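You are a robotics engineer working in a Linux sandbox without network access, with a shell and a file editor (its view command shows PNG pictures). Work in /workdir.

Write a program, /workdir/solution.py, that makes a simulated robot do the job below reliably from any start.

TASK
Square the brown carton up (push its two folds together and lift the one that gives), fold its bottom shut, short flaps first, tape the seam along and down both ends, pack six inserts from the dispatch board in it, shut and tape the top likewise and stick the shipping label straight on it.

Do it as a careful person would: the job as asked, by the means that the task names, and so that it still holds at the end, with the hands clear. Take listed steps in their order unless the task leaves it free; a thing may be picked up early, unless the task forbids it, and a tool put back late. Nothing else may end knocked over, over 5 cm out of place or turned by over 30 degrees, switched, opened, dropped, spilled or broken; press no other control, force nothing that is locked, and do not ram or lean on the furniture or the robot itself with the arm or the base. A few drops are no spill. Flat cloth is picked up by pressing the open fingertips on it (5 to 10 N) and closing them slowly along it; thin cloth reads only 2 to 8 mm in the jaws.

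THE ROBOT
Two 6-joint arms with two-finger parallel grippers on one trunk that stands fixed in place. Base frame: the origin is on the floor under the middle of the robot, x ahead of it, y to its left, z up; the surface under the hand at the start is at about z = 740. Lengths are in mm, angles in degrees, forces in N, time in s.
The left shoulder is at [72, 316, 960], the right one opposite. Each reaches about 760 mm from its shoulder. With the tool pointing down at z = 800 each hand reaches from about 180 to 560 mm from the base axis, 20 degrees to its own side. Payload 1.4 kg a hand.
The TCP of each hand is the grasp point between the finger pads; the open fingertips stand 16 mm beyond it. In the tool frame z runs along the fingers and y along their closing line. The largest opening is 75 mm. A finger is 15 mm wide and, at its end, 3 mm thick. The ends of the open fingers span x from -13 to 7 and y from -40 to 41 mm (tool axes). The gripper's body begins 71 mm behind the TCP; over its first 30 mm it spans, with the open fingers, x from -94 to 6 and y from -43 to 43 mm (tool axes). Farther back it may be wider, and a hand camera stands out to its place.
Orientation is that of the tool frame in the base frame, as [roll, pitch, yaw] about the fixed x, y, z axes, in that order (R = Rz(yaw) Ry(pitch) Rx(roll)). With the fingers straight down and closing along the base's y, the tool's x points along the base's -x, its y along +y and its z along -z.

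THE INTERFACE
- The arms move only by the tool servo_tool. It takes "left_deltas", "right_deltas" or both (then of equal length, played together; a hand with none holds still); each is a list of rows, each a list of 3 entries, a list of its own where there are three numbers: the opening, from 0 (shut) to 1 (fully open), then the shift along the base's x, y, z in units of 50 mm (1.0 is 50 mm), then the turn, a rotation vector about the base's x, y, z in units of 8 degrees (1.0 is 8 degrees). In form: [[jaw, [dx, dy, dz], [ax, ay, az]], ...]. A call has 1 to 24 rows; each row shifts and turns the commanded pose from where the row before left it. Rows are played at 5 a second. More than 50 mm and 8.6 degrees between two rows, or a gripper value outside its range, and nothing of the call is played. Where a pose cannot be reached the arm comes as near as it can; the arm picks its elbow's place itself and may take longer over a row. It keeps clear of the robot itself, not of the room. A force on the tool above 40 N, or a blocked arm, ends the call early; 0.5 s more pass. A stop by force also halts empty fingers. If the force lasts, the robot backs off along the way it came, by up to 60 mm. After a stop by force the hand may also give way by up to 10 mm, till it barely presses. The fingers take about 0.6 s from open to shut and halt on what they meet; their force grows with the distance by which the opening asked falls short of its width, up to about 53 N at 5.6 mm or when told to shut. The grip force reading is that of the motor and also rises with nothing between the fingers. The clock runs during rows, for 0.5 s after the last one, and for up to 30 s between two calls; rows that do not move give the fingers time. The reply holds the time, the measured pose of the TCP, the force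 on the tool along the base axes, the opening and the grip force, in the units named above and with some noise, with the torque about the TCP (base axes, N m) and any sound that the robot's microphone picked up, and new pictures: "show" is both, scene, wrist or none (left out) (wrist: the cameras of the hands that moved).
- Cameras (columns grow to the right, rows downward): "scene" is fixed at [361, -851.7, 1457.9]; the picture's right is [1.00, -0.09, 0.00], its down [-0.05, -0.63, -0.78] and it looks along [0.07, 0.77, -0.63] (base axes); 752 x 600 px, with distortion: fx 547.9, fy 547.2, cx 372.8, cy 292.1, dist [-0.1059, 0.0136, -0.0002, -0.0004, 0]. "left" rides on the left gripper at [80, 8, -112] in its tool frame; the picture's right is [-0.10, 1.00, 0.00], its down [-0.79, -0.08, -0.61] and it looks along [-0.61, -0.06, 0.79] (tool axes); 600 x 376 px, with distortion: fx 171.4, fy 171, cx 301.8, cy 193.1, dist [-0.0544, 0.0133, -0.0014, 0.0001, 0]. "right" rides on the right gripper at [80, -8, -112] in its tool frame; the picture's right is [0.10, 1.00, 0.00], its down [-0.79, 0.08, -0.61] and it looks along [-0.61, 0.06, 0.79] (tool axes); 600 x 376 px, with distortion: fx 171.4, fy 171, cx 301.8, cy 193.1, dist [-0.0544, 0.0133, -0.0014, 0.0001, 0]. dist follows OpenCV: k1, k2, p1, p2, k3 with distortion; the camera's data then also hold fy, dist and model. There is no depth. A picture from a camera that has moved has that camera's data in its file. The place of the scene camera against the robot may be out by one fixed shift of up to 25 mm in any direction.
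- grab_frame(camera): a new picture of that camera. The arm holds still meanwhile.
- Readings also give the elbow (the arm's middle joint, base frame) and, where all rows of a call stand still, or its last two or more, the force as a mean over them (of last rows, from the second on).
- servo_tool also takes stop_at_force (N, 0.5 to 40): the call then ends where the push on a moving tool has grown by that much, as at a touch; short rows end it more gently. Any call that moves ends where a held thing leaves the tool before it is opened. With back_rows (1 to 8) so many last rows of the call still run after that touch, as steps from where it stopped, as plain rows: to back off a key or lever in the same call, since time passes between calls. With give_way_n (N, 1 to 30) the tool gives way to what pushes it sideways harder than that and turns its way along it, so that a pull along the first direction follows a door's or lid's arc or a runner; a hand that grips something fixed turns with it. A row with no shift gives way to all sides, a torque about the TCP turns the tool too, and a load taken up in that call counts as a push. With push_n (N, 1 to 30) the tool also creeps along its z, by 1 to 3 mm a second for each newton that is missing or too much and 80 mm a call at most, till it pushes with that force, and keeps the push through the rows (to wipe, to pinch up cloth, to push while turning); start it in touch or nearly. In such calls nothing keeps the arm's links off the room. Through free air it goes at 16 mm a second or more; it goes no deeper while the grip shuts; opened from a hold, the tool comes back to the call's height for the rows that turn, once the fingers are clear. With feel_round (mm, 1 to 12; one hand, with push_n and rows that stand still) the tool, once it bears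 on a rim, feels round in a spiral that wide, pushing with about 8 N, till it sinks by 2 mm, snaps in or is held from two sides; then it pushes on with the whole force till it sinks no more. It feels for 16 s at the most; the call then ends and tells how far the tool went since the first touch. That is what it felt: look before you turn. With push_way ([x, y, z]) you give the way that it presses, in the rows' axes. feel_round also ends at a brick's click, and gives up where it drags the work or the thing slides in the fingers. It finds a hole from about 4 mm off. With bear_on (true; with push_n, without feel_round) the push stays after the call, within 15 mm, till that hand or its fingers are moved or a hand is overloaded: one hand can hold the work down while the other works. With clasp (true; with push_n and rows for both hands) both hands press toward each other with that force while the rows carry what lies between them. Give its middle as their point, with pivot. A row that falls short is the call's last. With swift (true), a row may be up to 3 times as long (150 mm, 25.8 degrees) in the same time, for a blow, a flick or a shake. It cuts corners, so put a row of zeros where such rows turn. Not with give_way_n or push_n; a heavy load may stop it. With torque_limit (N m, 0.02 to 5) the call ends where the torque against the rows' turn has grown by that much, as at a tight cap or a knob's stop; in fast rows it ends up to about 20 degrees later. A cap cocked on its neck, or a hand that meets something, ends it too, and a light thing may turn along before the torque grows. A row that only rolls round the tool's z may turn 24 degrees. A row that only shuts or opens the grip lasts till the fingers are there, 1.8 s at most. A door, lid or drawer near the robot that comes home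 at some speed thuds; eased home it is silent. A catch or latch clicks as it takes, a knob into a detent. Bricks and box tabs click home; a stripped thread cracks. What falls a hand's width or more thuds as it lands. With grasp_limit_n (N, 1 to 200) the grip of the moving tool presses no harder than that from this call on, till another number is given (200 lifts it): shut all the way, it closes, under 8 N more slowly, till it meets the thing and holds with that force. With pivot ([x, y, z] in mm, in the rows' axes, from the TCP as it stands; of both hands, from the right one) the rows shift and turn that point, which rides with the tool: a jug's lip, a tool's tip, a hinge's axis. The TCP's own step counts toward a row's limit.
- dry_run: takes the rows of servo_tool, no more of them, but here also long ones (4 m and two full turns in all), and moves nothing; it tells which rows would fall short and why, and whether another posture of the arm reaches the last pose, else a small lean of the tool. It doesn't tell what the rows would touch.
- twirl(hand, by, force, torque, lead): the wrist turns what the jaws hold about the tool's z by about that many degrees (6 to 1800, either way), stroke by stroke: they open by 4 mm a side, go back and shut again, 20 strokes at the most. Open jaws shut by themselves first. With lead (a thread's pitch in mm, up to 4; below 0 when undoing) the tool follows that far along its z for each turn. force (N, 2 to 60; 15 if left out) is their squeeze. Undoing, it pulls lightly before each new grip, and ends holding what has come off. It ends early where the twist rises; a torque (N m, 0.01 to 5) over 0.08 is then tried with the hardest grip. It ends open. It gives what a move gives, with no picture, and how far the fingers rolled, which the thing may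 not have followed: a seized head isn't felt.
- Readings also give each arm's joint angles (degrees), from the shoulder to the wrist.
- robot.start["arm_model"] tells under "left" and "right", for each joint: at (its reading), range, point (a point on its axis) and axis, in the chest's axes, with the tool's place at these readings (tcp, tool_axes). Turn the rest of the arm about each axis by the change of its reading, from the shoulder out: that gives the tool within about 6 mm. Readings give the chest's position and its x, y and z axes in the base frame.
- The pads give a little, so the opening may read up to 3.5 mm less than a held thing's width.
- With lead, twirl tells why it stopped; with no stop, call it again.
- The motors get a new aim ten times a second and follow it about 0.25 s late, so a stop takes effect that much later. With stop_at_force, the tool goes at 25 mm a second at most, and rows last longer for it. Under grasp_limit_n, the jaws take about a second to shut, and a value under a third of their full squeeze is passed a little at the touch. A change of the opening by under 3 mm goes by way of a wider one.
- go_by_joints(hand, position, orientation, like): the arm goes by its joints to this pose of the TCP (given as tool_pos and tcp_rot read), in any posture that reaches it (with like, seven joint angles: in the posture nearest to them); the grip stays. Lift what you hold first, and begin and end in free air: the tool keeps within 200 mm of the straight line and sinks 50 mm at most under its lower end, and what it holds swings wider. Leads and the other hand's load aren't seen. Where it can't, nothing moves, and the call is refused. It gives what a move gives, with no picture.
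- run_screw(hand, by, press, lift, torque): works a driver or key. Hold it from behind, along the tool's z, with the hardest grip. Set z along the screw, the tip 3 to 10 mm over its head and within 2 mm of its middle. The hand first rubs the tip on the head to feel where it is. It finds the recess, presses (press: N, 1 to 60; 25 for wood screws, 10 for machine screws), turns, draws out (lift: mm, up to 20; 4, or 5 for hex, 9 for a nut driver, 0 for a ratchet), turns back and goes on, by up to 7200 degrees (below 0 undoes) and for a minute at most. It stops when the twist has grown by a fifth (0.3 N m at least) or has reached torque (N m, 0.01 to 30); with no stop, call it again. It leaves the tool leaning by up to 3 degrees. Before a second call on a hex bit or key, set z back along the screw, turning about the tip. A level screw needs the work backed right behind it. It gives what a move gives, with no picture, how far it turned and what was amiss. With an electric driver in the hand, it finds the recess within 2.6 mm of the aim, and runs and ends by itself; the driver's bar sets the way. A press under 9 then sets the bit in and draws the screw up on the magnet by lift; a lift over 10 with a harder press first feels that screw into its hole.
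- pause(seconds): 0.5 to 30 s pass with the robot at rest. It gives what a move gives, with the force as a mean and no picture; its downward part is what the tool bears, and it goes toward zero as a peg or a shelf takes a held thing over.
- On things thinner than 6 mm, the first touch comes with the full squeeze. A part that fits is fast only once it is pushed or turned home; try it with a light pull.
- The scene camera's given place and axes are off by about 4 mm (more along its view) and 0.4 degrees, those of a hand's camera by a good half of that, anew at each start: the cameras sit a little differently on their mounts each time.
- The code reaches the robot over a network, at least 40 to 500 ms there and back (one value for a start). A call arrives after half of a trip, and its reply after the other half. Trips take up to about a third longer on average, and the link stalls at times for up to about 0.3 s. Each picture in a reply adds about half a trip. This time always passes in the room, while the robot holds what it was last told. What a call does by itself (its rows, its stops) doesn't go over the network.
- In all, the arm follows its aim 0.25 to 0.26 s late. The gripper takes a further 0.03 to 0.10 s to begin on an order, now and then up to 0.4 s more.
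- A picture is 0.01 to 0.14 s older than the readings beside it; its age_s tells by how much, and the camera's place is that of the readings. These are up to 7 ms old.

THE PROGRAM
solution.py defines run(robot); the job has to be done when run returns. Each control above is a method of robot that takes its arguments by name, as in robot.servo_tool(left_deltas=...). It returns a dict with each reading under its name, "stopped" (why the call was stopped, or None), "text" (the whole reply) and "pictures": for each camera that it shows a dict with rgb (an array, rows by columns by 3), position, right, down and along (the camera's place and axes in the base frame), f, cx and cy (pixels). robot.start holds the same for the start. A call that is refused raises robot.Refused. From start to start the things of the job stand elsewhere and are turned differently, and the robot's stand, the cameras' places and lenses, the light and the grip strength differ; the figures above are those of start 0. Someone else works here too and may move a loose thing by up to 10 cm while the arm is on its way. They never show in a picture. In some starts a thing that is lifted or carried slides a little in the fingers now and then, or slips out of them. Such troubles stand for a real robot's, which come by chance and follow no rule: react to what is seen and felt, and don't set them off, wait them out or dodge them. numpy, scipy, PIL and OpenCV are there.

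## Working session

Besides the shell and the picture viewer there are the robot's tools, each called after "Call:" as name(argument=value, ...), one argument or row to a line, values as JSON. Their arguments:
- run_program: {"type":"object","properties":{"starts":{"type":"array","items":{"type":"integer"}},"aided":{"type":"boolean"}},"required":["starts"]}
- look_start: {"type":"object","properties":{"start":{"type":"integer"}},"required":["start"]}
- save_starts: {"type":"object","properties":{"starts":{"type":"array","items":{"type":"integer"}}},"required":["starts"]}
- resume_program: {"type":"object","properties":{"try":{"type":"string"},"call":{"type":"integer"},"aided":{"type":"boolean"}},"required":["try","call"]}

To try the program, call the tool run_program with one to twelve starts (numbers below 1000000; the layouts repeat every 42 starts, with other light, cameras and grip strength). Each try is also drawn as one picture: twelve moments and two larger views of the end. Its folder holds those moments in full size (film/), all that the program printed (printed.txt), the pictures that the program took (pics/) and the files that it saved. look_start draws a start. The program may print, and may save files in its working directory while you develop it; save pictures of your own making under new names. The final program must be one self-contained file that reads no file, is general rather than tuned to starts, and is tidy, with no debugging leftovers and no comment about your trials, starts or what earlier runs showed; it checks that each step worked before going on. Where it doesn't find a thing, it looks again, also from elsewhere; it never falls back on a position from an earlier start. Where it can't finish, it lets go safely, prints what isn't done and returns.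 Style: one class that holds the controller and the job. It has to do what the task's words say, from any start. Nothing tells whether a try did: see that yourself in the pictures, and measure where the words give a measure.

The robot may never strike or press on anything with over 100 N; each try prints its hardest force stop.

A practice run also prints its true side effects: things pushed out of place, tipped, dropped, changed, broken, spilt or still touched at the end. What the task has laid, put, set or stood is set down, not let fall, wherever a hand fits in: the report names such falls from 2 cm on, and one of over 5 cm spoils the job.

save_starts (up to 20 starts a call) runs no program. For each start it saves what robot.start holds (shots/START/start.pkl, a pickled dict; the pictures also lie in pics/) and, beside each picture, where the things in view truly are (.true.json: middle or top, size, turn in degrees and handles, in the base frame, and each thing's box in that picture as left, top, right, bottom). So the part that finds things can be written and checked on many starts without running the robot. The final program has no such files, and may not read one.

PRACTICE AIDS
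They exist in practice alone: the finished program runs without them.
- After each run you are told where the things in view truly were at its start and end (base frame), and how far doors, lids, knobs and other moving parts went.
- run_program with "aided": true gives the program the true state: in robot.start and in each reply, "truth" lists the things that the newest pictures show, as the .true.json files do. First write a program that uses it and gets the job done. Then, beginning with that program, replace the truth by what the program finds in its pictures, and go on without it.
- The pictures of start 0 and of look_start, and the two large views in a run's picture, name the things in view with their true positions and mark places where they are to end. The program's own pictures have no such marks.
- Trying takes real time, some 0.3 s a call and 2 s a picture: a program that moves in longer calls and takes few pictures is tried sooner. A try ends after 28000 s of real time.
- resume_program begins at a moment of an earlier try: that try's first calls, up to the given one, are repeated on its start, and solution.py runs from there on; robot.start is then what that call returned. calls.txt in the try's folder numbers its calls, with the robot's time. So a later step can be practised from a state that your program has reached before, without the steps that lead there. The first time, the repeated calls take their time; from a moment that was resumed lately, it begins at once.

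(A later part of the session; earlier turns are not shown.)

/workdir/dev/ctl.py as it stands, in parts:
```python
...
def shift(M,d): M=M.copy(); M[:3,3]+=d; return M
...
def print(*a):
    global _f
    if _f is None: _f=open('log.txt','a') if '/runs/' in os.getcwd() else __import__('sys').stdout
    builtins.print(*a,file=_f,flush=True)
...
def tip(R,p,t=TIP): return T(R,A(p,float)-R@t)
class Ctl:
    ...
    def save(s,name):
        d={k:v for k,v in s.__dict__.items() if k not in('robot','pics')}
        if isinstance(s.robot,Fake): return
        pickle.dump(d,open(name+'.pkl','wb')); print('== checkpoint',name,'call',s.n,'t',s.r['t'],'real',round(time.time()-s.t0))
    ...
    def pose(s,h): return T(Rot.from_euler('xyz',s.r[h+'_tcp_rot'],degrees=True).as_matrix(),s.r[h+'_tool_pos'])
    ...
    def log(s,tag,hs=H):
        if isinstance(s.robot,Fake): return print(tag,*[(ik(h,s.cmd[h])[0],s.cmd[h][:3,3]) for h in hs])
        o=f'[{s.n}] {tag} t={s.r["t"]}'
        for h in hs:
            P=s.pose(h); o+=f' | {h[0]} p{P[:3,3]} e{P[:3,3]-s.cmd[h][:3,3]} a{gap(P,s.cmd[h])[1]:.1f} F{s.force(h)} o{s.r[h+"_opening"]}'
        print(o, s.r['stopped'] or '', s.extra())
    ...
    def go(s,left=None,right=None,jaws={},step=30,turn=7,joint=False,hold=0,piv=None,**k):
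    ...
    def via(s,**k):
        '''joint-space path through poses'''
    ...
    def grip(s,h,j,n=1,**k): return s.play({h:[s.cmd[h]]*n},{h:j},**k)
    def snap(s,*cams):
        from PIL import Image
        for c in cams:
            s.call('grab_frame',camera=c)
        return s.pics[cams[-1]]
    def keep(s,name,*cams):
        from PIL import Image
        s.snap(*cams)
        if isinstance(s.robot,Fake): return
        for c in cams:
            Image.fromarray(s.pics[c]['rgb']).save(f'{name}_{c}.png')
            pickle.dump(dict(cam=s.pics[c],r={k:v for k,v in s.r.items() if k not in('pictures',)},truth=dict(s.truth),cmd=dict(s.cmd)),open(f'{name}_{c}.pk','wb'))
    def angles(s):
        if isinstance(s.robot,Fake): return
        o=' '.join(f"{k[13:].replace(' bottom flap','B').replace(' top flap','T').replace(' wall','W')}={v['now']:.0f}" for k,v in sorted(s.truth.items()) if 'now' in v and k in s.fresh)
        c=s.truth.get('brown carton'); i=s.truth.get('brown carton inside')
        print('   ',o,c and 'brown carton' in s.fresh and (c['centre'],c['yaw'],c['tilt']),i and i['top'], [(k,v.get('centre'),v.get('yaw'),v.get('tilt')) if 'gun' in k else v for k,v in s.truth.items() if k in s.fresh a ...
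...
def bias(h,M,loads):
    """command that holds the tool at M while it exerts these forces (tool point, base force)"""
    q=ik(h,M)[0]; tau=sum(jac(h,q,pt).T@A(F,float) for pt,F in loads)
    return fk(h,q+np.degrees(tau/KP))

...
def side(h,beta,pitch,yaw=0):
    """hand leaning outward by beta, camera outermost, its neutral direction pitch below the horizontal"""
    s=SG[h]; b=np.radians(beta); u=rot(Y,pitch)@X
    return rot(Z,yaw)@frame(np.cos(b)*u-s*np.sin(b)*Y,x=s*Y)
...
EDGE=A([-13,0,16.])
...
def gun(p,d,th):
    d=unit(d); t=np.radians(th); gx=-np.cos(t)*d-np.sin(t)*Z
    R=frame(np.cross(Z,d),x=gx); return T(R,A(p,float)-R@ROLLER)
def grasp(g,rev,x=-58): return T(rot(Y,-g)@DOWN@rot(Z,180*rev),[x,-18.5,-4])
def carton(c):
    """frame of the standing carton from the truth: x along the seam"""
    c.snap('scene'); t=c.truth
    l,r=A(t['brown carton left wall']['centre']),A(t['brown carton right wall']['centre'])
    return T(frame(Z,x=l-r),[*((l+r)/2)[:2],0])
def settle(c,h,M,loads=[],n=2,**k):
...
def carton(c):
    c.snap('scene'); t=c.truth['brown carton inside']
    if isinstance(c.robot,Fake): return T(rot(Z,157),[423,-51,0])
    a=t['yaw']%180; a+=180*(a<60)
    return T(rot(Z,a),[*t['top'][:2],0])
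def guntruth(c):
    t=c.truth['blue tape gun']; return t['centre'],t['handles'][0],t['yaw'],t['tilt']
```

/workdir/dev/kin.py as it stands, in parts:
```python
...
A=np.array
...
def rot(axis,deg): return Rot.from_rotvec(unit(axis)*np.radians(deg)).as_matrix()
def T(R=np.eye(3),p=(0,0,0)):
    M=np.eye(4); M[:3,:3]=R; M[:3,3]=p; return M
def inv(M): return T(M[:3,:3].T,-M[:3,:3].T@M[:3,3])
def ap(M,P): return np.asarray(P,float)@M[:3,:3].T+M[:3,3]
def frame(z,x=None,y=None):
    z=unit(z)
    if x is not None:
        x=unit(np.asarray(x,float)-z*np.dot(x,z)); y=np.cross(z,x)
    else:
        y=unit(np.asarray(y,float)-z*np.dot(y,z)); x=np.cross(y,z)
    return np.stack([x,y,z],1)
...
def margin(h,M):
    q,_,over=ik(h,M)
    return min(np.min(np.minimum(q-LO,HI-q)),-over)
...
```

```bash
cd /workdir/dev; cat kin.py; cat ctl.py; cat fastik.py; cat fake; cat lg; cat mont.py; cat geo.py
```

```text
import numpy as np
from scipy.spatial.transform import Rotation as Rot
A=np.array
def unit(v): v=np.asarray(v,float); return v/np.linalg.norm(v)
def rot(axis,deg): return Rot.from_rotvec(unit(axis)*np.radians(deg)).as_matrix()
def T(R=np.eye(3),p=(0,0,0)):
    M=np.eye(4); M[:3,:3]=R; M[:3,3]=p; return M
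def inv(M): return T(M[:3,:3].T,-M[:3,:3].T@M[:3,3])
def ap(M,P): return np.asarray(P,float)@M[:3,:3].T+M[:3,3]
def frame(z,x=None,y=None):
    z=unit(z)
    if x is not None:
        x=unit(np.asarray(x,float)-z*np.dot(x,z)); y=np.cross(z,x)
    else:
        y=unit(np.asarray(y,float)-z*np.dot(y,z)); x=np.cross(y,z)
    return np.stack([x,y,z],1)
X,Y,Z=np.eye(3)
DOWN=frame(-Z,x=-X)
LO=A([-148,-88,2,-88,2,-118.]); HI=A([173,118,175,88,178,118.])
L1,L2,L3,SH=264.0,252.2,74.1,20.0
WR=A([-44.0,0,-166.2])
FA=13.77
def ik(h,M):
    """joints (6), and points shoulder, elbow, j4, wrist; None if out of reach"""
    s=1 if h=='left' else -1
    R=M[:3,:3]; W=ap(M,WR); b=A([60,300*s,960.])
    d=W-b; a=np.arctan2(d[1],d[0]); r=A([np.cos(a),np.sin(a),0]); n=np.cross(Z,r)
    z=R[:,2]; u=unit(z-n*(z@n))
    q5=np.degrees(np.arcsin(np.clip(z@n,-1,1)))
    J4=W-L3*u; S=b+SH*r; e=J4-S; D=np.linalg.norm(e)
    over=D-(L1+L2)
    D=np.clip(D,30,L1+L2-1e-6)
    el=np.arctan2(e[2],e@r); al=np.arccos(np.clip((L1*L1+D*D-L2*L2)/(2*L1*D),-1,1))
    up=el+al; E=S+L1*(np.cos(up)*r+np.sin(up)*Z)
    f=J4-E; fa=np.degrees(np.arctan2(f[2],f@r))
    q2=90-np.degrees(up); q3=90-q2-fa+FA
    q4=(fa-FA)-np.degrees(np.arctan2(u[2],u@r)); q4=(q4+180)%360-180
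    a5=np.cross(u,n)
    q6=np.degrees(np.arctan2(np.cross(-a5,R[:,0])@z,-a5@R[:,0]))
    q=A([-s*np.degrees(a),q2,q3,q4,90+s*q5,-s*q6])
    return q,(S,E,J4,W),over
def margin(h,M):
    q,_,over=ik(h,M)
    return min(np.min(np.minimum(q-LO,HI-q)),-over)
def fk(h,q):
    s=1 if h=='left' else -1
    a=np.radians(-s*q[0]); r=A([np.cos(a),np.sin(a),0]); n=np.cross(Z,r)
    d=lambda deg: np.cos(np.radians(deg))*r+np.sin(np.radians(deg))*Z
    up=90-q[1]; fa=up-q[2]+FA; u=d(fa-FA-q[3])
    W=A([60,300*s,960.])+SH*r+L1*d(up)+L2*d(fa)+L3*u
    b=np.radians(s*(q[4]-90)); z=np.cos(b)*u+np.sin(b)*n
    R=frame(z,x=rot(z,-s*q[5])@np.cross(n,u))
    return T(R,W-R@WR)
def fk_model(m,q7):
    M=np.eye(4)
    for at,pt,ax,q in zip(m['at'],m['point'],m['axis'],q7):
        if np.linalg.norm(ax)<.5: continue
        R=rot(ax,q-at); M=M@T(R,A(pt)-R@A(pt))
    return T(p=(0,0,960))@M@T(A(m['tool_axes']).T,m['tcp'])
if __name__=='__main__':
    import pickle
    np.set_printoptions(precision=1,suppress=True)
    S=pickle.load(open('../shots/0/start.pkl','rb'))
    rng=np.random.default_rng(0)
    for h in ['left','right']:
        m=S['arm_model'][h]
        for k in range(4):
            q=A(m['at'])+rng.normal(0,25,7)*(k>0); q[2]=0
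            M=fk_model(m,q); print(h,np.delete(q,2),ik(h,M)[0],abs(fk(h,np.delete(q,2))-M).max())
import numpy as np, time, pickle, os
from kin import *
np.set_printoptions(precision=1,suppress=True,linewidth=150)
H=('left','right')
def lerp(M0,M1,t,piv=None):
    rv=Rot.from_matrix(M1[:3,:3]@M0[:3,:3].T).as_rotvec()
    R=Rot.from_rotvec(rv*t).as_matrix()@M0[:3,:3]
    piv=np.zeros(3) if piv is None else np.asarray(piv,float)
    return T(R,ap(M0,piv)*(1-t)+ap(M1,piv)*t-R@piv)
def gap(M0,M1):
    return np.linalg.norm(M1[:3,3]-M0[:3,3]),np.degrees(Rot.from_matrix(M1[:3,:3]@M0[:3,:3].T).magnitude())
def shift(M,d): M=M.copy(); M[:3,3]+=d; return M
import builtins
_f=None
def print(*a):
    global _f
    if _f is None: _f=open('log.txt','a') if '/runs/' in os.getcwd() else __import__('sys').stdout
    builtins.print(*a,file=_f,flush=True)
TIP=A([-3,0,16.])
def tip(R,p,t=TIP): return T(R,A(p,float)-R@t)
class Ctl:
    def __init__(s,robot):
        s.robot=robot; s.r=robot.start; s.n=0; s.pics=dict(robot.start['pictures']); s.truth={}
        s.cmd={h:s.pose(h) for h in H}; s.jaw={h:min(1,s.r[h+'_opening']/75) for h in H}
        s.t0=time.time(); s.note(s.r)
    def note(s,r):
        if r.get('truth'): s.fresh={t['name'] for t in r['truth']}
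        for t in r.get('truth') or []:
            if t['name']!='insert': s.truth[t['name']]=t
        s.pics.update(r.get('pictures') or {})
    def call(s,name,**k):
        r=getattr(s.robot,name)(**k); s.n+=1; s.note(r)
        if 't' in r: s.r=r
        return r
    def save(s,name):
        d={k:v for k,v in s.__dict__.items() if k not in('robot','pics')}
        if isinstance(s.robot,Fake): return
        pickle.dump(d,open(name+'.pkl','wb')); print('== checkpoint',name,'call',s.n,'t',s.r['t'],'real',round(time.time()-s.t0))
    def load(s,run,name):
        d=pickle.load(open(f'/workdir/runs/{run}/{name}.pkl','rb')); d.pop('t0'); d.pop('r'); s.__dict__.update(d)
    def pose(s,h): return T(Rot.from_euler('xyz',s.r[h+'_tcp_rot'],degrees=True).as_matrix(),s.r[h+'_tool_pos'])
    def force(s,h): return A(s.r.get(h+'_mean force',s.r[h+'_ft_force']))
    def log(s,tag,hs=H):
        if isinstance(s.robot,Fake): return print(tag,*[(ik(h,s.cmd[h])[0],s.cmd[h][:3,3]) for h in hs])
        o=f'[{s.n}] {tag} t={s.r["t"]}'
        for h in hs:
            P=s.pose(h); o+=f' | {h[0]} p{P[:3,3]} e{P[:3,3]-s.cmd[h][:3,3]} a{gap(P,s.cmd[h])[1]:.1f} F{s.force(h)} o{s.r[h+"_opening"]}'
        print(o, s.r['stopped'] or '', s.extra())
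    def extra(s):
        return [l for l in s.r['text'].split('\n') if not l.startswith(('t:','left_','right_','chest','left joints','right joints'))] or ''
    def play(s,paths,jaws={},**k):
        """paths: hand -> list of poses"""
        for h,p in paths.items():
            for j,M in enumerate(p):
                if margin(h,M)<-1: raise RuntimeError(f'unreachable {h} row {j}/{len(p)} {M[:3,3]} {ik(h,M)[0]} {ik(h,M)[2]:.0f}')
        n=max(len(p) for p in paths.values()); show=k.pop('show',None)
        for i in range(0,n,24):
            kw=dict(k); 
            for h,p in paths.items():
                rows=[]
                for j in range(i,min(n,i+24)):
                    M=p[min(j,len(p)-1)]; C=s.cmd[h]
                    if h in jaws: s.jaw[h]=float(jaws[h][min(j,len(jaws[h])-1)]) if np.ndim(jaws[h]) else float(jaws[h])
                    rows.append([s.jaw[h],((M[:3,3]-C[:3,3])/50).tolist(),(np.degrees(Rot.from_matrix(M[:3,:3]@C[:3,:3].T).as_rotvec())/8).tolist()])
                    s.cmd[h]=M
                kw[h+'_deltas']=rows
            if show and i+24>=n: kw['show']=show
            r=s.call('servo_tool',**kw)
            if r['stopped']:
                s.log('STOP')
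                for h in paths: s.cmd[h]=s.pose(h)
                return False
        return True
    def line(s,h,Ms,step=30,turn=7,piv=None):
        out=[]; C=s.cmd[h]
        for M in Ms:
            d,a=gap(C,M); n=max(1,int(np.ceil(max(d/step,a/turn))))
            out+=[lerp(C,M,(i+1)/n,piv) for i in range(n)]; C=M
        return out
    def jline(s,h,M,step=40,turn=8):
        q0,q1=ik(h,s.cmd[h])[0],ik(h,M)[0]
        if margin(h,M)<0: print('UNREACHABLE',h,q1,ik(h,M)[2])
        n=1
        while True:
            P=[fk(h,q0+(q1-q0)*i/n) for i in range(n+1)]; P[0]=s.cmd[h]
            if all(d<=step and a<=turn for d,a in map(gap,P[:-1],P[1:])): return P[1:]
            n+=1
    def go(s,left=None,right=None,jaws={},step=30,turn=7,joint=False,hold=0,piv=None,**k):
        paths={}
        for h,M in (('left',left),('right',right)):
            if M is None: continue
            if joint: paths[h]=s.jline(h,M)
            else:
                Ms=M if isinstance(M,list) else [M]
                for m in Ms:
                    if margin(h,m)<0: print('UNREACHABLE',h,ik(h,m)[0],ik(h,m)[2])
                paths[h]=s.line(h,Ms,step,turn,piv)
            paths[h]+=[paths[h][-1]]*hold
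        return s.play(paths,jaws,**k)
    def via(s,**k):
        '''joint-space path through poses'''
        paths={}
        for h in H:
            if h in k:
                C=s.cmd[h]; P=[]
                for M in k.pop(h): P+=s.jline(h,M); s.cmd[h]=M
                s.cmd[h]=C; paths[h]=P+[P[-1]]
        return s.play(paths,**k)
    def grip(s,h,j,n=1,**k): return s.play({h:[s.cmd[h]]*n},{h:j},**k)
    def snap(s,*cams):
        from PIL import Image
        for c in cams:
            s.call('grab_frame',camera=c)
        return s.pics[cams[-1]]
    def keep(s,name,*cams):
        from PIL import Image
        s.snap(*cams)
        if isinstance(s.robot,Fake): return
        for c in cams:
            Image.fromarray(s.pics[c]['rgb']).save(f'{name}_{c}.png')
            pickle.dump(dict(cam=s.pics[c],r={k:v for k,v in s.r.items() if k not in('pictures',)},truth=dict(s.truth),cmd=dict(s.cmd)),open(f'{name}_{c}.pk','wb'))
    def angles(s):
        if isinstance(s.robot,Fake): return
        o=' '.join(f"{k[13:].replace(' bottom flap','B').replace(' top flap','T').replace(' wall','W')}={v['now']:.0f}" for k,v in sorted(s.truth.items()) if 'now' in v and k in s.fresh)
        c=s.truth.get('brown carton'); i=s.truth.get('brown carton inside')
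        print('   ',o,c and 'brown carton' in s.fresh and (c['centre'],c['yaw'],c['tilt']),i and i['top'], [(k,v.get('centre'),v.get('yaw'),v.get('tilt')) if 'gun' in k else v for k,v in s.truth.items() if k in s.fresh and ('tape' in k)])
def campose(pos,target,up,h='right'):
    """tool pose whose camera stands at pos, with tool z toward the target"""
    R=frame(A(target,float)-pos,x=up)
    return T(R,A(pos,float)-R@A([80,8 if h=='left' else -8,-112]))
KP=A([80,80,80,10,10,10.])
def jac(h,q,pt):
    P0=ap(fk(h,q),pt)
    return np.stack([(ap(fk(h,q+0.01*e),pt)-P0)/np.radians(0.01)/1000 for e in np.eye(6)],1)
def bias(h,M,loads):
    """command that holds the tool at M while it exerts these forces (tool point, base force)"""
    q=ik(h,M)[0]; tau=sum(jac(h,q,pt).T@A(F,float) for pt,F in loads)
    return fk(h,q+np.degrees(tau/KP))

SG={'left':1,'right':-1}
def side(h,beta,pitch,yaw=0):
    """hand leaning outward by beta, camera outermost, its neutral direction pitch below the horizontal"""
    s=SG[h]; b=np.radians(beta); u=rot(Y,pitch)@X
    return rot(Z,yaw)@frame(np.cos(b)*u-s*np.sin(b)*Y,x=s*Y)
def both(f): return dict(left=f('left'),right=f('right'))
class Fake:
    """stands in for the robot, to check reach offline"""
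    def __init__(s,run=None,name=None):
        import pickle
        s.start=pickle.load(open('/workdir/shots/0/start.pkl','rb'))
    def __getattr__(s,n):
        return lambda **k: dict(s.start)
EDGE=A([-13,0,16.])
def track(c,plan,ts,F0={},gain=0.7,cap=9,step=14,tag='',watch=None,pt=TIP,**k):
    """plan(h,t)->(pose, 3x3 axes of the force frame); the force needed is learnt on the way"""
    hs=k.pop('hands',H); F={h:A(F0.get(h,[0,0,0]),float) for h in hs}
    for t in ts:
        want={h:plan(h,t) for h in hs}
        ok=c.go(**{h:bias(h,M,[(pt,B@F[h])]) for h,(M,B) in want.items()},step=step,**k)
        o=f'{tag} {t}'
        for h,(M,B) in want.items():
            e=ap(M,pt)-ap(c.pose(h),pt)
            if isinstance(c.robot,Fake): e*=0
            J=jac(h,ik(h,M)[0],pt); C=J@np.diag(1/KP)@J.T*1000
            F[h]+=gain*B.T@np.linalg.solve(C+np.eye(3),e)
            F[h]*=min(1,cap/max(1e-6,np.linalg.norm(F[h])))
            o+=f' | {h[0]} err{B.T@e} F{F[h]} read{B.T@c.force(h)}'
        print(o)
        if watch: watch(t)
        if not ok: break
    return F
ROLLER=A([141,-50,0.])
def gun(p,d,th):
    d=unit(d); t=np.radians(th); gx=-np.cos(t)*d-np.sin(t)*Z
    R=frame(np.cross(Z,d),x=gx); return T(R,A(p,float)-R@ROLLER)
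def grasp(g,rev,x=-58): return T(rot(Y,-g)@DOWN@rot(Z,180*rev),[x,-18.5,-4])
def carton(c):
    """frame of the standing carton from the truth: x along the seam"""
    c.snap('scene'); t=c.truth
    l,r=A(t['brown carton left wall']['centre']),A(t['brown carton right wall']['centre'])
    return T(frame(Z,x=l-r),[*((l+r)/2)[:2],0])
def settle(c,h,M,loads=[],n=2,**k):
    off=np.eye(4)
    B=bias(h,M,loads) if loads else M
    c.go(**{h:B},hold=1,**k)
    for i in range(n):
        P=c.pose(h); d,a=gap(P,M)
        if (d<2.5 and a<1.2) or isinstance(c.robot,Fake): break
        q=ik(h,c.cmd[h])[0]+ik(h,M)[0]-ik(h,P)[0]
        c.go(**{h:fk(h,q)},hold=1)
def carton(c):
    c.snap('scene'); t=c.truth['brown carton inside']
    if isinstance(c.robot,Fake): return T(rot(Z,157),[423,-51,0])
    a=t['yaw']%180; a+=180*(a<60)
    return T(rot(Z,a),[*t['top'][:2],0])
def guntruth(c):
    t=c.truth['blue tape gun']; return t['centre'],t['handles'][0],t['yaw'],t['tilt']
import numpy as np
from kin import *
def fmargin(h,M):
    """vectorised: M (...,4,4) -> margin, q"""
    s=1 if h=='left' else -1
    R=M[...,:3,:3]; W=R@WR+M[...,:3,3]; b=A([60,300*s,960.])
    d=W-b; a=np.arctan2(d[...,1],d[...,0]); o=0*a
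    r=np.stack([np.cos(a),np.sin(a),o],-1); n=np.stack([-np.sin(a),np.cos(a),o],-1)
    z=R[...,2]; zn=(z*n).sum(-1); u=z-n*zn[...,None]; u/=np.linalg.norm(u,axis=-1,keepdims=True)+1e-12
    q5=np.degrees(np.arcsin(np.clip(zn,-1,1)))
    e=W-L3*u-b-SH*r; D=np.linalg.norm(e,axis=-1); over=D-(L1+L2); D=np.clip(D,30,L1+L2-1e-6)
    er=(e*r).sum(-1); up=np.arctan2(e[...,2],er)+np.arccos(np.clip((L1*L1+D*D-L2*L2)/(2*L1*D),-1,1))
    fa=np.degrees(np.arctan2(e[...,2]-L1*np.sin(up),er-L1*np.cos(up)))
    q2=90-np.degrees(up); q3=90-q2-fa+FA
    q4=(fa-FA)-np.degrees(np.arctan2(u[...,2],(u*r).sum(-1))); q4=(q4+180)%360-180
    a5=np.cross(u,n); x=R[...,0]
    q6=np.degrees(np.arctan2((np.cross(-a5,x)*z).sum(-1),(-a5*x).sum(-1)))
    q=np.stack([-s*np.degrees(a),q2,q3,q4,90+s*q5,-s*q6],-1)
    return np.minimum(np.minimum(q-LO,HI-q).min(-1),-over/2),q
cd /workdir; python3 -c "
import solution as S
S.run(S.Fake())"
cd /workdir/runs; d=$(ls -d */ | tail -1); cd $d; echo $d; tail -3 printed.txt | cut -c1-200; cut -c1-${1:-250} log.txt
import sys
from PIL import Image, ImageDraw
def mont(files,cols=2,scale=1.0,out='/tmp/m.png',crop=None):
    ims=[Image.open(f).convert('RGB') for f in files]
    if crop: ims=[i.crop(crop) for i in ims]
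    ims=[i.resize((int(i.width*scale),int(i.height*scale)),Image.LANCZOS) for i in ims]
    w=max(i.width for i in ims); h=max(i.height for i in ims)
    W=Image.new('RGB',(w*cols,h*((len(ims)+cols-1)//cols)))
    for k,(i,f) in enumerate(zip(ims,files)):
        ImageDraw.Draw(i).text((4,4),f.split('/')[-1],fill=(255,255,0)); W.paste(i,((k%cols)*w,(k//cols)*h))
    W.save(out)
if __name__=='__main__':
    a=sys.argv[1:]; crop=None
    if ',' in a[2]: crop=tuple(map(int,a.pop(2).split(',')))
    mont(a[2:],int(a[0]),float(a[1]),crop=crop)
import numpy as np, cv2, json, pickle
from PIL import Image
def project(cam, P):
    P=np.asarray(P,float); d=P-np.asarray(cam['position'])
    z=d@np.asarray(cam['along']); z=np.where(z<1,np.nan,z)
    x=d@np.asarray(cam['right'])/z; y=d@np.asarray(cam['down'])/z
    k1,k2,p1,p2,k3=cam['dist']; r2=x*x+y*y
    s=1+k1*r2+k2*r2*r2+k3*r2**3
    xd=x*s+2*p1*x*y+p2*(r2+2*x*x); yd=y*s+p1*(r2+2*y*y)+2*p2*x*y
    return np.stack([cam['f']*xd+cam['cx'],cam['fy']*yd+cam['cy']],-1)
def ray(cam, uv):
    uv=np.asarray(uv,float).reshape(-1,1,2)
    K=np.array([[cam['f'],0,cam['cx']],[0,cam['fy'],cam['cy']],[0,0,1]])
    n=cv2.undistortPointsIter(uv,K,np.asarray(cam['dist'],float),None,None,(3,40,1e-8)).reshape(-1,2)
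    d=n[:,:1]*np.asarray(cam['right'])+n[:,1:]*np.asarray(cam['down'])+np.asarray(cam['along'])
    return d/np.linalg.norm(d,axis=1,keepdims=True)
def onplane(cam,uv,z):
    d=ray(cam,uv); p=np.asarray(cam['position']); return p+d*((z-p[2])/d[:,2])[:,None]
def topview(cam,z,x0=100,x1=900,y0=-750,y1=750,res=2.0):
    xs=np.arange(x1,x0,-res); ys=np.arange(y1,y0,-res)
    X,Y=np.meshgrid(xs,ys,indexing='ij')
    uv=np.nan_to_num(project(cam,np.stack([X,Y,np.full_like(X,z)],-1)),nan=-10).astype(np.float32)
    return cv2.remap(cam['rgb'],uv[...,0],uv[...,1],cv2.INTER_CUBIC)
def loadcam(path):
    c=json.load(open(path.replace('.png','.json'))); c['rgb']=np.array(Image.open(path).convert('RGB')); return c
```

View /workdir/start0/pics/000_scene.png

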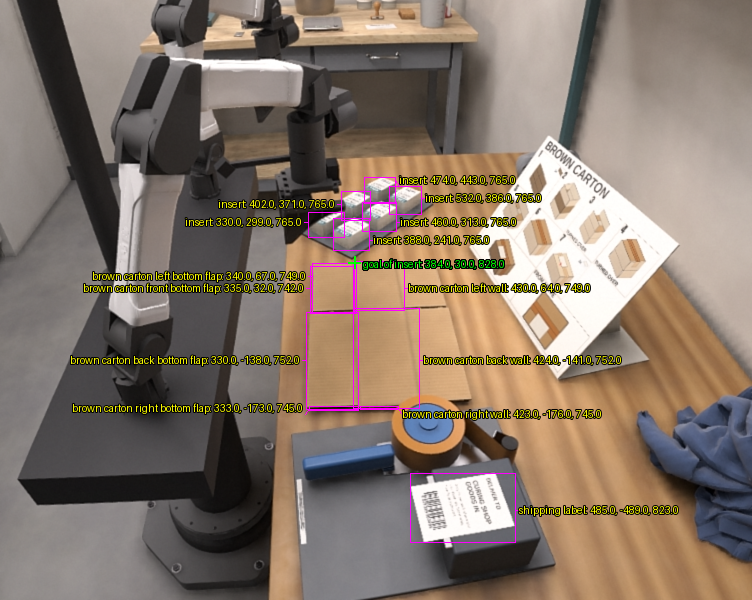

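```bash
cd /workdir; ls runs/021_start0 runs/021_start0/pics runs/020_start0; cat shots/0/pics/000_scene.true.json | head -c 6000
```

```text
runs/020_start0:
a_scene.pk
a_scene.png
b_left.pk
b_left.png
b_scene.pk
b_scene.png
c_left.pk
c_left.png
c_scene.pk
c_scene.png
calls.txt
d_left.pk
d_left.png
d_right.pk
d_right.png
d_scene.pk
d_scene.png
film
film.png
log.txt
pics
prefolded.pkl
printed.txt
solution.py
start.pkl

runs/021_start0:
calls.txt
film
film.png
log.txt
pics
printed.txt
solution.py

runs/021_start0/pics:
187_scene.json
187_scene.png
197_scene.json
197_scene.png
199_scene.json
199_scene.png
209_scene.json
209_scene.png
211_scene.json
211_scene.png
212_scene.json
212_scene.png
{"time_s": 0.0, "things": [{"name": "brown carton", "centre": [429.0, 29.0, 742.0], "size": [240.0, 101.0, 4.0], "yaw": -92.0, "tilt": 0, "foot_top_z": [740.0, 743.0]}, {"name": "insert", "centre": [388.0, 241.0, 765.0], "size": [48.0, 72.0, 34.0], "yaw": 134.0, "tilt": 0, "foot_top_z": [748.0, 782.0], "box": [333, 218, 369, 250]}, {"name": "brown carton inside", "top": [384.0, 30.0, 828.0], "size": [228.0, 158.0], "yaw": -92.0}, {"name": "insert", "centre": [330.0, 299.0, 765.0], "size": [48.0, 72.0, 34.0], "yaw": 136.0, "tilt": 0, "foot_top_z": [748.0, 782.0], "box": [308, 212, 344, 237]}, {"name": "insert", "centre": [474.0, 443.0, 765.0], "size": [48.0, 72.0, 34.0], "yaw": 133.0, "tilt": 0, "foot_top_z": [748.0, 782.0], "box": [364, 177, 395, 203]}, {"name": "insert", "centre": [460.0, 313.0, 765.0], "size": [48.0, 72.0, 34.0], "yaw": 135.0, "tilt": 0, "foot_top_z": [748.0, 782.0], "box": [362, 202, 396, 231]}, {"name": "insert", "centre": [402.0, 371.0, 765.0], "size": [48.0, 72.0, 34.0], "yaw": 137.0, "tilt": 0, "foot_top_z": [748.0, 782.0], "box": [341, 191, 370, 220]}, {"name":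 "insert", "centre": [532.0, 386.0, 765.0], "size": [48.0, 72.0, 34.0], "yaw": 136.0, "tilt": 0, "foot_top_z": [748.0, 782.0], "box": [389, 186, 421, 214]}, {"name": "shipping label", "centre": [485.0, -489.0, 823.0], "size": [76.0, 114.0, 0.0], "yaw": -86.0, "tilt": 0, "foot_top_z": [822.0, 824.0], "box": [410, 473, 515, 542]}, {"name": "brown carton front bottom flap", "centre": [335.0, 32.0, 742.0], "handles": [[301.0, 72.0, 742.0]], "moves": "turns", "axis": [0.03, 1.0, 0.0], "pivot": [378.0, 31.0, 742.0], "now": 0.0, "shut_open": [90.0, 0.0], "box": [310, 266, 354, 313]}, {"name": "brown carton left bottom flap", "centre": [340.0, 67.0, 749.0], "handles": [[304.0, 40.0, 750.0]], "moves": "turns", "axis": [-0.03, -1.0, 0.03], "pivot": [383.0, 66.0, 749.0], "now": 0.0, "shut_open": [90.0, 0.0], "box": [312, 263, 356, 313]}, {"name": "brown carton back bottom flap", "centre": [330.0, -138.0, 752.0], "handles": [[294.0, -176.0, 752.0]], "moves": "turns", "axis": [-0.03, -1.0, 0.0], "pivot": [373.0, -139.0, 752.0], "now": 0.0, "shut_open": [90.0, 0.0], "box": [306, 312, 358, 409]}, {"name": "brown carton right bottom flap", "centre": [333.0, -173.0, 745.0], "handles": [[299.0, -145.0, 744.0]], "moves": "turns", "axis": [0.03, 1.0, -0.03], "pivot": [376.0, -175.0, 745.0], "now": -0.0, "shut_open": [90.0, 0.0], "box": [309, 406, 358, 410]}, {"name": "brown carton left wall", "centre": [430.0, 64.0, 749.0], "moves": "turns", "axis": [-1.0, 0.03, 0.0], "pivot": [427.0, -21.0, 750.0], "now": 2.0, "shut_open": [90.0, 0.0], "box": [353, 261, 404, 310]}, {"name": "brown carton back wall", "centre": [424.0, -141.0, 752.0], "moves": "turns", "axis": [-1.0, 0.03, 0.0], "pivot": [421.0, -261.0, 750.0], "now": 178.0, "shut_open": [90.0, 0.0], "box": [353, 308, 419, 408]}, {"name": "brown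 carton right wall", "centre": [423.0, -176.0, 745.0], "moves": "turns", "axis": [-1.0, 0.03, 0.0], "pivot": [425.0, -91.0, 743.0], "now": 2.0, "shut_open": [90.0, 0.0], "box": [360, 406, 398, 409]}]}
```

```bash
cd /workdir; cat runs/020_start0/log.txt | cut -c1-260 | tail -30; cat runs/021_start0/log.txt | cut -c1-260 | tail -12; python3 dev/mont.py 2 1 runs/020_start0/d_scene.png runs/020_start0/d_right.png runs/020_start0/d_left.png runs/021_start0/pics/212_scene.png
```

```text
[153] at flaps t=255.9 | l p[482.9  75.5 983.7] e[ 4.4 -1.6 -4.3] a1.6 F[2.5 0.8 1.3] o0.0 | r p[ 370.5 -181.5  994.4] e[ 1.6 -1.8  6.8] a0.7 F[-0.2 -1.1  1. ] o0.0  
    backB=-2 backT=1 backW=92 frontB=1 frontT=0 leftB=85 leftT=0 leftW=88 rightB=91 rightT=-0 rightW=88 ([382.0, -98.0, 876.0], -30.0, 90) [420.0, -50.0, 921.0] [('blue tape gun', [357.0, -418.0, 777.0], -86.0, 0)]
 0 | l err[-6.4  7.1 -1. ] F[ 0.6  1.2 -1.2] read[-3.2 -0.2  4.5] | r err[ 0.2 -1.2  7.4] F[ 2.7 -0.8  1.2] read[-3.5 -0.1 -2.1]
    backB=2 backT=1 backW=92 frontB=3 frontT=0 leftB=85 leftT=0 leftW=88 rightB=91 rightT=-0 rightW=88 ([369.0, -126.0, 876.0], -29.0, 90) [420.0, -50.0, 921.0] [('blue tape gun', [357.0, -418.0, 777.0], -86.0, 0)]
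 20 | l err[ 8.6  9.5 -5.3] F[ 1.4  2.  -1.9] read[-6.8 -0.9  3.2] | r err[ 6.6 -0.1 -1.6] F[ 4.7 -1.2  1.5] read[-6.6 -1.2 -3.1]
    backB=9 backT=1 backW=92 frontB=12 frontT=0 leftB=85 leftT=0 leftW=88 rightB=91 rightT=-0 rightW=88 ([378.0, -125.0, 876.0], -29.0, 90) [420.0, -50.0, 921.0] [('blue tape gun', [357.0, -418.0, 777.0], -86.0, 0)]
 40 | l err[11.7  8.5 -7.9] F[ 2.8  2.9 -2.2] read[-7.3 -4.1  4. ] | r err[ 7.1  4.2 -5.7] F[ 6.6 -0.7  1.4] read[-8.3 -1.6 -0.8]
    backB=17 backT=0 backW=91 frontB=38 frontT=5 leftB=88 leftT=0 leftW=89 rightB=91 rightT=-0 rightW=89 ([376.0, -133.0, 876.0], -30.0, 90) [420.0, -50.0, 921.0] [('blue tape gun', [357.0, -418.0, 777.0], -86.0, 0)]
 60 | l err[ 8.6 -0.3 -5.4] F[ 3.6  3.1 -2.3] read[-6.  -4.6  4.4] | r err[ 2.9 14.3 -6.2] F[8.2 1.  1.1] read[-7.8 -2.6 -1.2]
    backB=34 backT=0 backW=92 frontB=69 frontT=10 leftB=89 leftT=0 leftW=88 rightB=91 rightT=-0 rightW=88 ([372.0, -140.0, 875.0], -30.0, 90) [420.0, -50.0, 921.0] []
 80 | l err[ 17.3 -12.4  -0.6] F[ 5.3  2.5 -1.3] read[-6.8 -3.1  0.5] | r err[-3.5  8.9 -0.4] F[8.6 2.1 1.1] read[-5.4 -0.1  0.1]
    backB=43 backT=0 backW=90 frontB=90 frontT=17 leftB=90 leftW=90 rightB=91 rightW=90 ([365.0, -151.0, 872.0], -30.0, 89) [408.0, -77.0, 919.0] []
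 95 | l err[25.3 -9.1 -2. ] F[ 7.7  2.3 -0.1] read[-9.3 -2.4 -1. ] | r err[10.3  1.3 -7.2] F[8.5 2.9 0.9] read[-8.5 -1.9 -0.1]
    backB=54 backT=0 backW=90 frontB=90 frontT=17 leftB=90 leftW=90 rightB=91 rightT=-0 rightW=90 ([366.0, -151.0, 873.0], -30.0, 89) [409.0, -77.0, 919.0] []
 100 | l err[19.6 -2.7 -4.9] F[8.7 2.3 0.3] read[-10.9  -2.7  -2.3] | r err[12.2 -0.5 -8.6] F[8.4 3.2 0.5] read[-9.9 -2.7  0.7]
    backB=56 backT=-1 backW=91 frontB=90 frontT=16 leftB=90 leftW=89 rightB=91 rightT=-0 rightW=89 ([362.0, -157.0, 873.0], -30.0, 89) [405.0, -82.0, 919.0] []
    backB=29 backT=-1 backW=92 frontB=52 frontT=6 leftB=88 leftW=88 rightB=91 rightT=-0 rightW=88 ([355.0, -162.0, 876.0], -32.0, 90) [400.0, -88.0, 921.0] []
    backB=29 backW=92 frontB=52 leftB=88 leftW=88 rightB=91 rightW=88 ([355.0, -162.0, 876.0], -32.0, 90) [400.0, -88.0, 921.0] [('blue tape gun', [357.0, -418.0, 777.0], -86.0, 0)]
== checkpoint prefolded call 177 t 279.8 real 83
[179] held t=285.2 | l p[375.6 -18.8 937.3] e[12.4 -2.9 33.1] a6.5 F[ 2.3 -2.3 12.5] o45.3 | r p[ 333.1 -359.1  924.6] e[-1.4  2.3  1.6] a1.4 F[-2.7 -0.4 -1. ] o59.7  
    backB=30 backT=-2 backW=92 frontB=51 leftB=90 leftT=0 leftW=88 rightB=91 rightW=88 ([349.0, -193.0, 876.0], -28.0, 90) [389.0, -116.0, 921.0] [('blue tape gun', [357.0, -418.0, 777.0], -86.0, 0)]
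[186] gun t=294.0 | l p[375.6 -18.9 937.3] e[12.4 -3.  33.1] a6.6 F[ 2.  -1.7 12. ] o45.3 | r p[ 333.8 -360.8  772.4] e[2.9 1.6 6.7] a0.7 F[ 0.4 -0.2  3.1] o21.9  
    backB=30 backT=-2 backW=92 frontB=51 frontT=7 leftB=90 leftW=88 rightB=91 ([349.0, -193.0, 876.0], -28.0, 90) [389.0, -116.0, 921.0] [('blue tape gun', [362.0, -417.0, 777.0], -84.0, 0)]
[192] start t=305.8 | l p[375.6 -18.8 937.3] e[12.4 -2.9 33.1] a6.6 F[ 1.3 -1.3 11.5] o45.3 | r p[ 590.1 -116.2 1088.2] e[ -6.1   1.1 -18.7] a6.4 F[-1.5  1.1 -2.8] o21.9  
    backB=29 backT=-2 backW=92 frontB=51 leftB=90 leftW=88 rightB=91 ([349.0, -193.0, 876.0], -28.0, 90) [389.0, -116.0, 921.0] [('blue tape gun', [609.0, -134.0, 1029.0], -37.0, 88)]
([609.0, -134.0, 1029.0], [584.0, -121.0, 1120.0], -37.0, 88) [[ 609.4 -130.1 1034.8]
 [ 585.  -119.8 1125.9]]
== checkpoint start call 195 t 305.8 real 161
 60 | l err[ 4.1 -3.8 -5.6] F[ 1.6 -1.7 -2.4] read[-3.4  1.5  2. ] | r err[ 5.1 -1.2 -4.3] F[ 8.8 -0.7  1.9] read[-9.1 -0.8 -2.1]
 75 | l err[ 1.1 -1.8 -2.1] F[ 1.7 -1.8 -2.6] read[-2.8  1.2  1.7] | r err[ 3.8  2.4 -4.7] F[ 8.9 -0.   1.6] read[-8.5 -0.6 -0.1]
 90 | l err[-1.3  2.4  3. ] F[ 1.7 -1.7 -2.3] read[-1.9  1.9  1.5] | r err[ 6.7  3.9 -6.9] F[8.8 1.2 1.2] read[-9.3 -0.9 -0.1]
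 97 | l err[-1.6  3.1  3.5] F[ 1.6 -1.5 -2. ] read[-1.9  2.4 -0.8] | r err[ 13.8   1.  -10.7] F[8.7 2.1 0.8] read[-8.9 -2.   0.7]
    backB=40 backT=2 backW=90 frontB=90 frontT=4 leftB=90 leftT=0 leftW=90 rightB=91 rightT=-0 rightW=90 ([401.0, -138.0, 876.0], -24.0, 90) [435.0, -59.0, 921.0] []
    backB=40 backT=2 backW=90 frontB=49 frontT=1 leftB=87 leftT=0 rightB=91 rightT=-0 rightW=90 ([402.0, -134.0, 876.0], -24.0, 90) [437.0, -55.0, 921.0] []
[[ -0.9  -0.4   0.  437. ]
 [  0.4  -0.9   0.  -55. ]
 [  0.    0.    1.    0. ]
 [  0.    0.    0.    1. ]]
UNREACHABLE left [38.5 50.5 13.8 96.3 94.9 13.6] 0.5685232361278167
UNREACHABLE left [45.7 53.6 13.8 94.  97.3 20.5] 3.888656813501484
```

View /tmp/m.png

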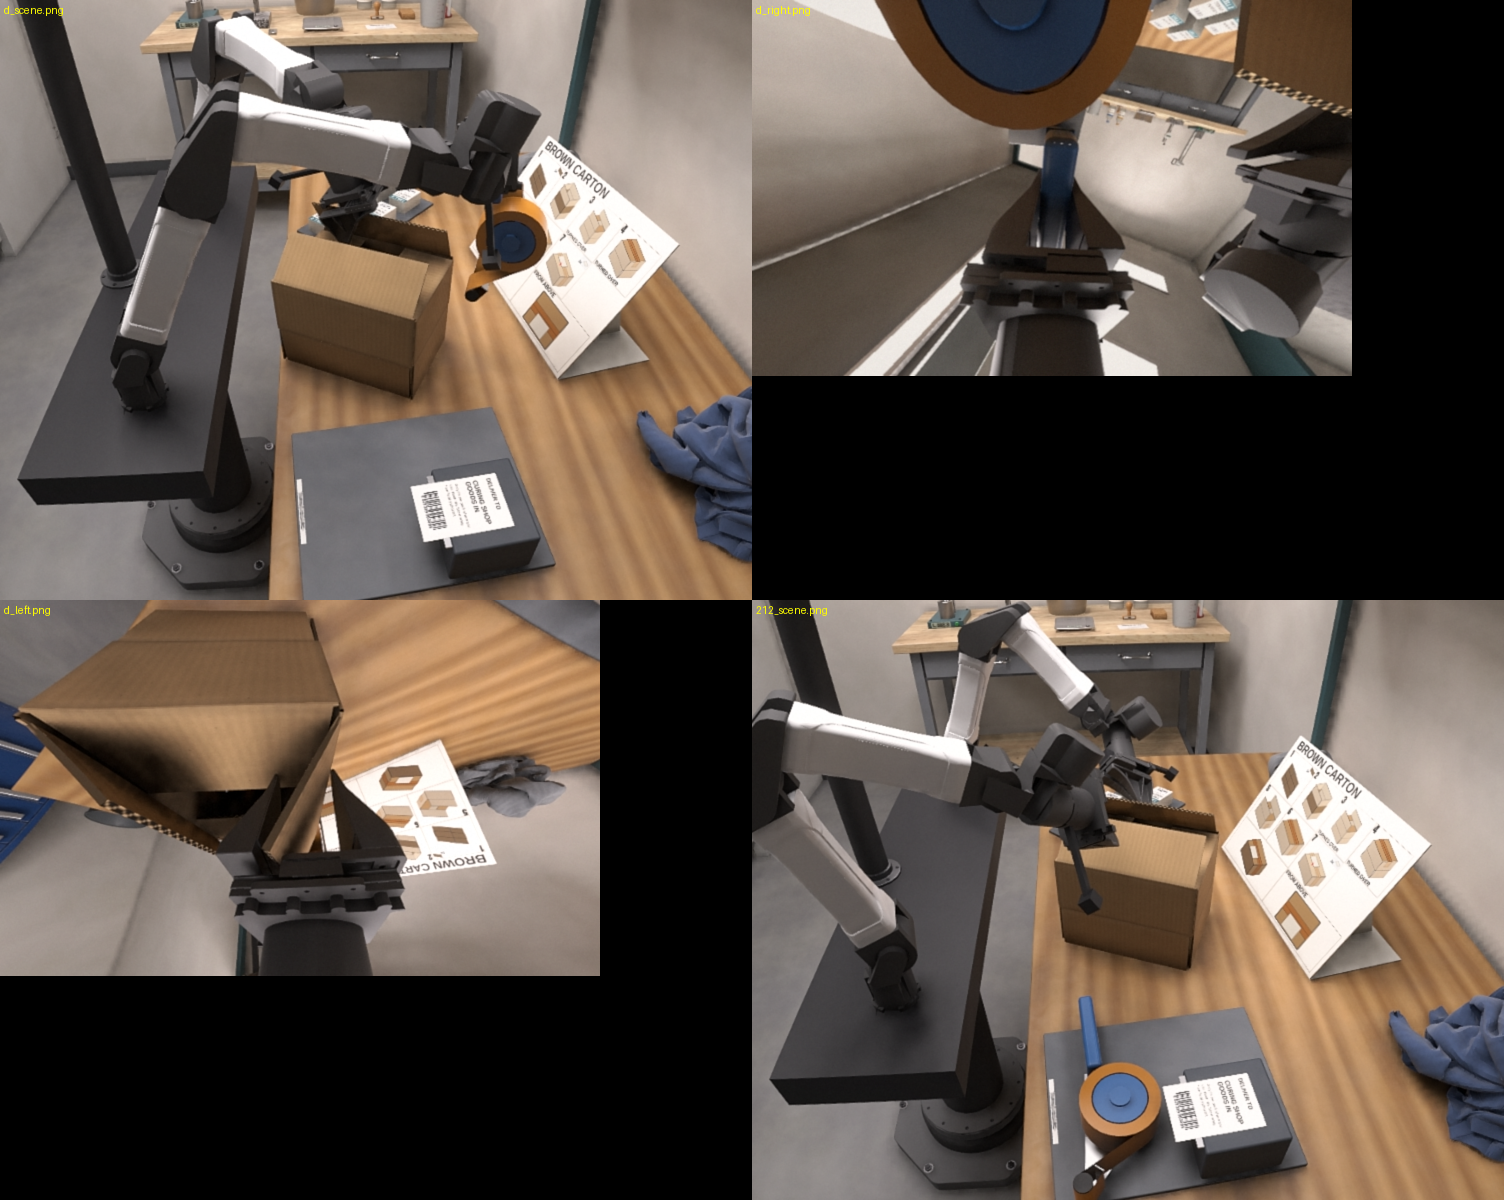

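```bash
cd /workdir; cat > solution.py <<'E'
import sys; sys.path.insert(0,'/workdir/dev')
from ctl import *
def run(robot):
    c=Ctl(robot)
    C=T(rot(Z,156),[437,-55,0]); G1=T(rot(Z,-86),[357,-418,777]); V=grasp(10,1)@T(rot(Z,5))
    if isinstance(robot,Fake): c.cmd['left']=tip(side('left',55,45,-23),[480,60,990]); c.cmd['right']=tip(side('right',55,70,-23),[380,-170,920])
    def hold(s,z,y=35,e=47,w=-25): return C@tip(rot(Z,w)@frame([0,np.cos(np.radians(e)),-np.sin(np.radians(e))],x=Z),[s,y,z],EDGE)
    for w in (-40,-25,0,25): print(w,[margin('left',hold(45,z,w=w)) for z in (1030,929)])
    c.via(left=[shift(c.cmd['left'],[0,10,40]),hold(45,1035,-40),hold(45,1025)],right=[shift(c.cmd['right'],[0,-60,20]),shift(G1@V,[0,0,150])],jaws=dict(left=0,right=.8)); settle(c,'left',hold(45,1015)); c.keep('b','scene','left'); c.angles()
    c.go(left=hold(45,970),step=10); c.go(left=bias('left',hold(45,929),[(A([-40,0,-12]),-Z*12)]),step=10,hold=2); c.log('held'); c.keep('c','scene','left'); c.angles()
    settle(c,'right',shift(G1@V,[0,0,50])); settle(c,'right',G1@V,step=15); c.grip('right',0,3); c.log('gun')
    C=c.C=carton(c); print(C)
    W=[(ap(inv(V),[20,0,0]),Z*4)]; d=C[:3,0]
    c.go(right=[bias('right',shift(G1@V,[0,0,z]),W) for z in (0,220)])
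    def at(s,z,al,y=0): return gun(ap(C,[s,y,z]),d,al)@V
    c.via(right=[bias('right',at(-170,960,80,170),W),bias('right',at(-170,960,80),W)]); settle(c,'right',at(-160,885,88),W); c.log('start'); c.keep('d','scene','left','right'); c.angles()
    if not isinstance(robot,Fake): print(guntruth(c), ap(c.pose('right')@inv(V),[[0,0,0],[-93,-18.5,0]]))
    c.save('start')
E
bash dev/fake
```

```text
-40 [np.float64(-94.67012372199281), np.float64(-60.88075646326547)]
-25 [np.float64(-53.755950649672286), np.float64(-19.97109977847566)]
0 [np.float64(5.9417027020297155), np.float64(17.691136494347404)]
25 [np.float64(-16.598826896371037), np.float64(-16.598826896371037)]
UNREACHABLE left [ 23.8  63.5  13.8 124.4  51.9  57.2] 57.36808896175194
UNREACHABLE left [ 32.2  64.   13.8 117.3  49.2  67.6] 51.548395703071606
Still running in the background as job /tmp/bash_jobs.1000/54161645212b (pid 3336).
```

```bash
kill -- -$(cat /tmp/bash_jobs.1000/54161645212b/pid); cd /workdir; sed -i "s/        if margin(h,M)<0: print('UNREACHABLE',h,q1,ik(h,M)\[2\])\$/        if margin(h,M)<0: raise RuntimeError(f'UNREACHABLE {h} {M[:3,3]} {q1} {ik(h,M)[2]}')/" dev/ctl.py; sed -i 's/python3 -c/timeout 60 python3 -c/' dev/fake; sed -i 's/e=47,w=-25/e=47,w=8/; s/(-40,-25,0,25)/(0,5,10,15)/' solution.py; bash dev/fake
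```

```text
0 [np.float64(5.9417027020297155), np.float64(17.691136494347404)]
5 [np.float64(10.647293341071503), np.float64(10.647293341071503)]
10 [np.float64(3.62560484540937), np.float64(3.62560484540937)]
15 [np.float64(-3.295034409216754), np.float64(-3.295034409216754)]
held (array([ 32.1,  37.3,  88.1,  49.6,  56. , 111.6]), array([370.8, -45. , 889.8])) (array([  2.2,   2.4, 117.6,  59.7, 100. , -86.8]), array([ 334.5, -361.4,  923. ]))
gun (array([ 32.1,  37.3,  88.1,  49.6,  56. , 111.6]), array([370.8, -45. , 889.8])) (array([  2.2,  22.4, 134.2,  23.1, 100. , -86.8]), array([ 334.5, -361.4,  773. ]))Traceback (most recent call last):
  File "<string>", line 3, in <module>
    S.run(S.Fake())
    ~~~~~^^^^^^^^^^
  File "/workdir/solution.py", line 12, in run
    C=c.C=carton(c); print(C)
          ~~~~~~^^^
  File "/workdir/dev/ctl.py", line 192, in carton
    c.snap('scene'); t=c.truth['brown carton inside']
                       ~~~~~~~^^^^^^^^^^^^^^^^^^^^^^^
KeyError: 'brown carton inside'
```

```bash
cd /workdir; python3 - <<'E'
s=open('dev/ctl.py').read()
s=s.replace("""    c.snap('scene'); t=c.truth['brown carton inside']
    if isinstance(c.robot,Fake): return T(rot(Z,157),[423,-51,0])
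""","""    if isinstance(c.robot,Fake): return T(rot(Z,156),[437,-55,0])
    c.snap('scene'); t=c.truth['brown carton inside']
""")
open('dev/ctl.py','w').write(s)
E
sed -i 's/e=47,w=8/e=47,w=3/' solution.py; bash dev/fake
```

```text
0 [np.float64(5.9417027020297155), np.float64(17.691136494347404)]
5 [np.float64(10.647293341071503), np.float64(10.647293341071503)]
10 [np.float64(3.62560484540937), np.float64(3.62560484540937)]
15 [np.float64(-3.295034409216754), np.float64(-3.295034409216754)]Traceback (most recent call last):
  File "<string>", line 3, in <module>
    S.run(S.Fake())
    ~~~~~^^^^^^^^^^
  File "/workdir/solution.py", line 9, in run
    c.via(left=[shift(c.cmd['left'],[0,10,40]),hold(45,1035,-40),hold(45,1025)],right=[shift(c.cmd['right'],[0,-60,20]),shift(G1@V,[0,0,150])],jaws=dict(left=0,right=.8)); settle(c,'left',hold(45,1015)); c.keep('b','scene','left'); c.angles()
    ~~~~~^^^^^^^^^^^^^^^^^^^^^^^^^^^^^^^^^^^^^^^^^^^^^^^^^^^^^^^^^^^^^^^^^^^^^^^^^^^^^^^^^^^^^^^^^^^^^^^^^^^^^^^^^^^^^^^^^^^^^^^^^^^^^^^^^^^^^^^^^^^^^^^^^^^^^^^^^^^^^^^^^
  File "/workdir/dev/ctl.py", line 106, in via
    for M in k.pop(h): P+=s.jline(h,M); s.cmd[h]=M
                          ~~~~~~~^^^^^
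  File "/workdir/dev/ctl.py", line 82, in jline
    if margin(h,M)<0: raise RuntimeError(f'UNREACHABLE {h} {M[:3,3]} {q1} {ik(h,M)[2]}')
                      ^^^^^^^^^^^^^^^^^^^^^^^^^^^^^^^^^^^^^^^^^^^^^^^^^^^^^^^^^^^^^^^^^^
RuntimeError: UNREACHABLE left [ 412.7    1.2 1055.6] [21.9 40.1 50.  89.  47.  91.3] -25.61157336649609
```

```bash
cd /workdir; sed -i 's/hold(45,1035,-40)/hold(45,1025,-20,e=42)/' solution.py; bash dev/fake
```

```text
0 [np.float64(5.9417027020297155), np.float64(17.691136494347404)]
5 [np.float64(10.647293341071503), np.float64(10.647293341071503)]
10 [np.float64(3.62560484540937), np.float64(3.62560484540937)]
15 [np.float64(-3.295034409216754), np.float64(-3.295034409216754)]
held (array([ 31.7,  41.4,  81.1,  56.1,  55.1, 104.5]), array([373.6, -46.8, 891.1])) (array([  2.2,   2.4, 117.6,  59.7, 100. , -86.8]), array([ 334.5, -361.4,  923. ]))
gun (array([ 31.7,  41.4,  81.1,  56.1,  55.1, 104.5]), array([373.6, -46.8, 891.1])) (array([  2.2,  22.4, 134.2,  23.1, 100. , -86.8]), array([ 334.5, -361.4,  773. ]))
[[ -0.9  -0.4   0.  437. ]
 [  0.4  -0.9   0.  -55. ]
 [  0.    0.    1.    0. ]
 [  0.    0.    0.    1. ]]
start (array([ 31.7,  41.4,  81.1,  56.1,  55.1, 104.5]), array([373.6, -46.8, 891.1])) (array([  3.6,  31.6,  69. ,   3.7,  28.5, -15.6]), array([ 608.5, -124.9, 1117.8]))
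```

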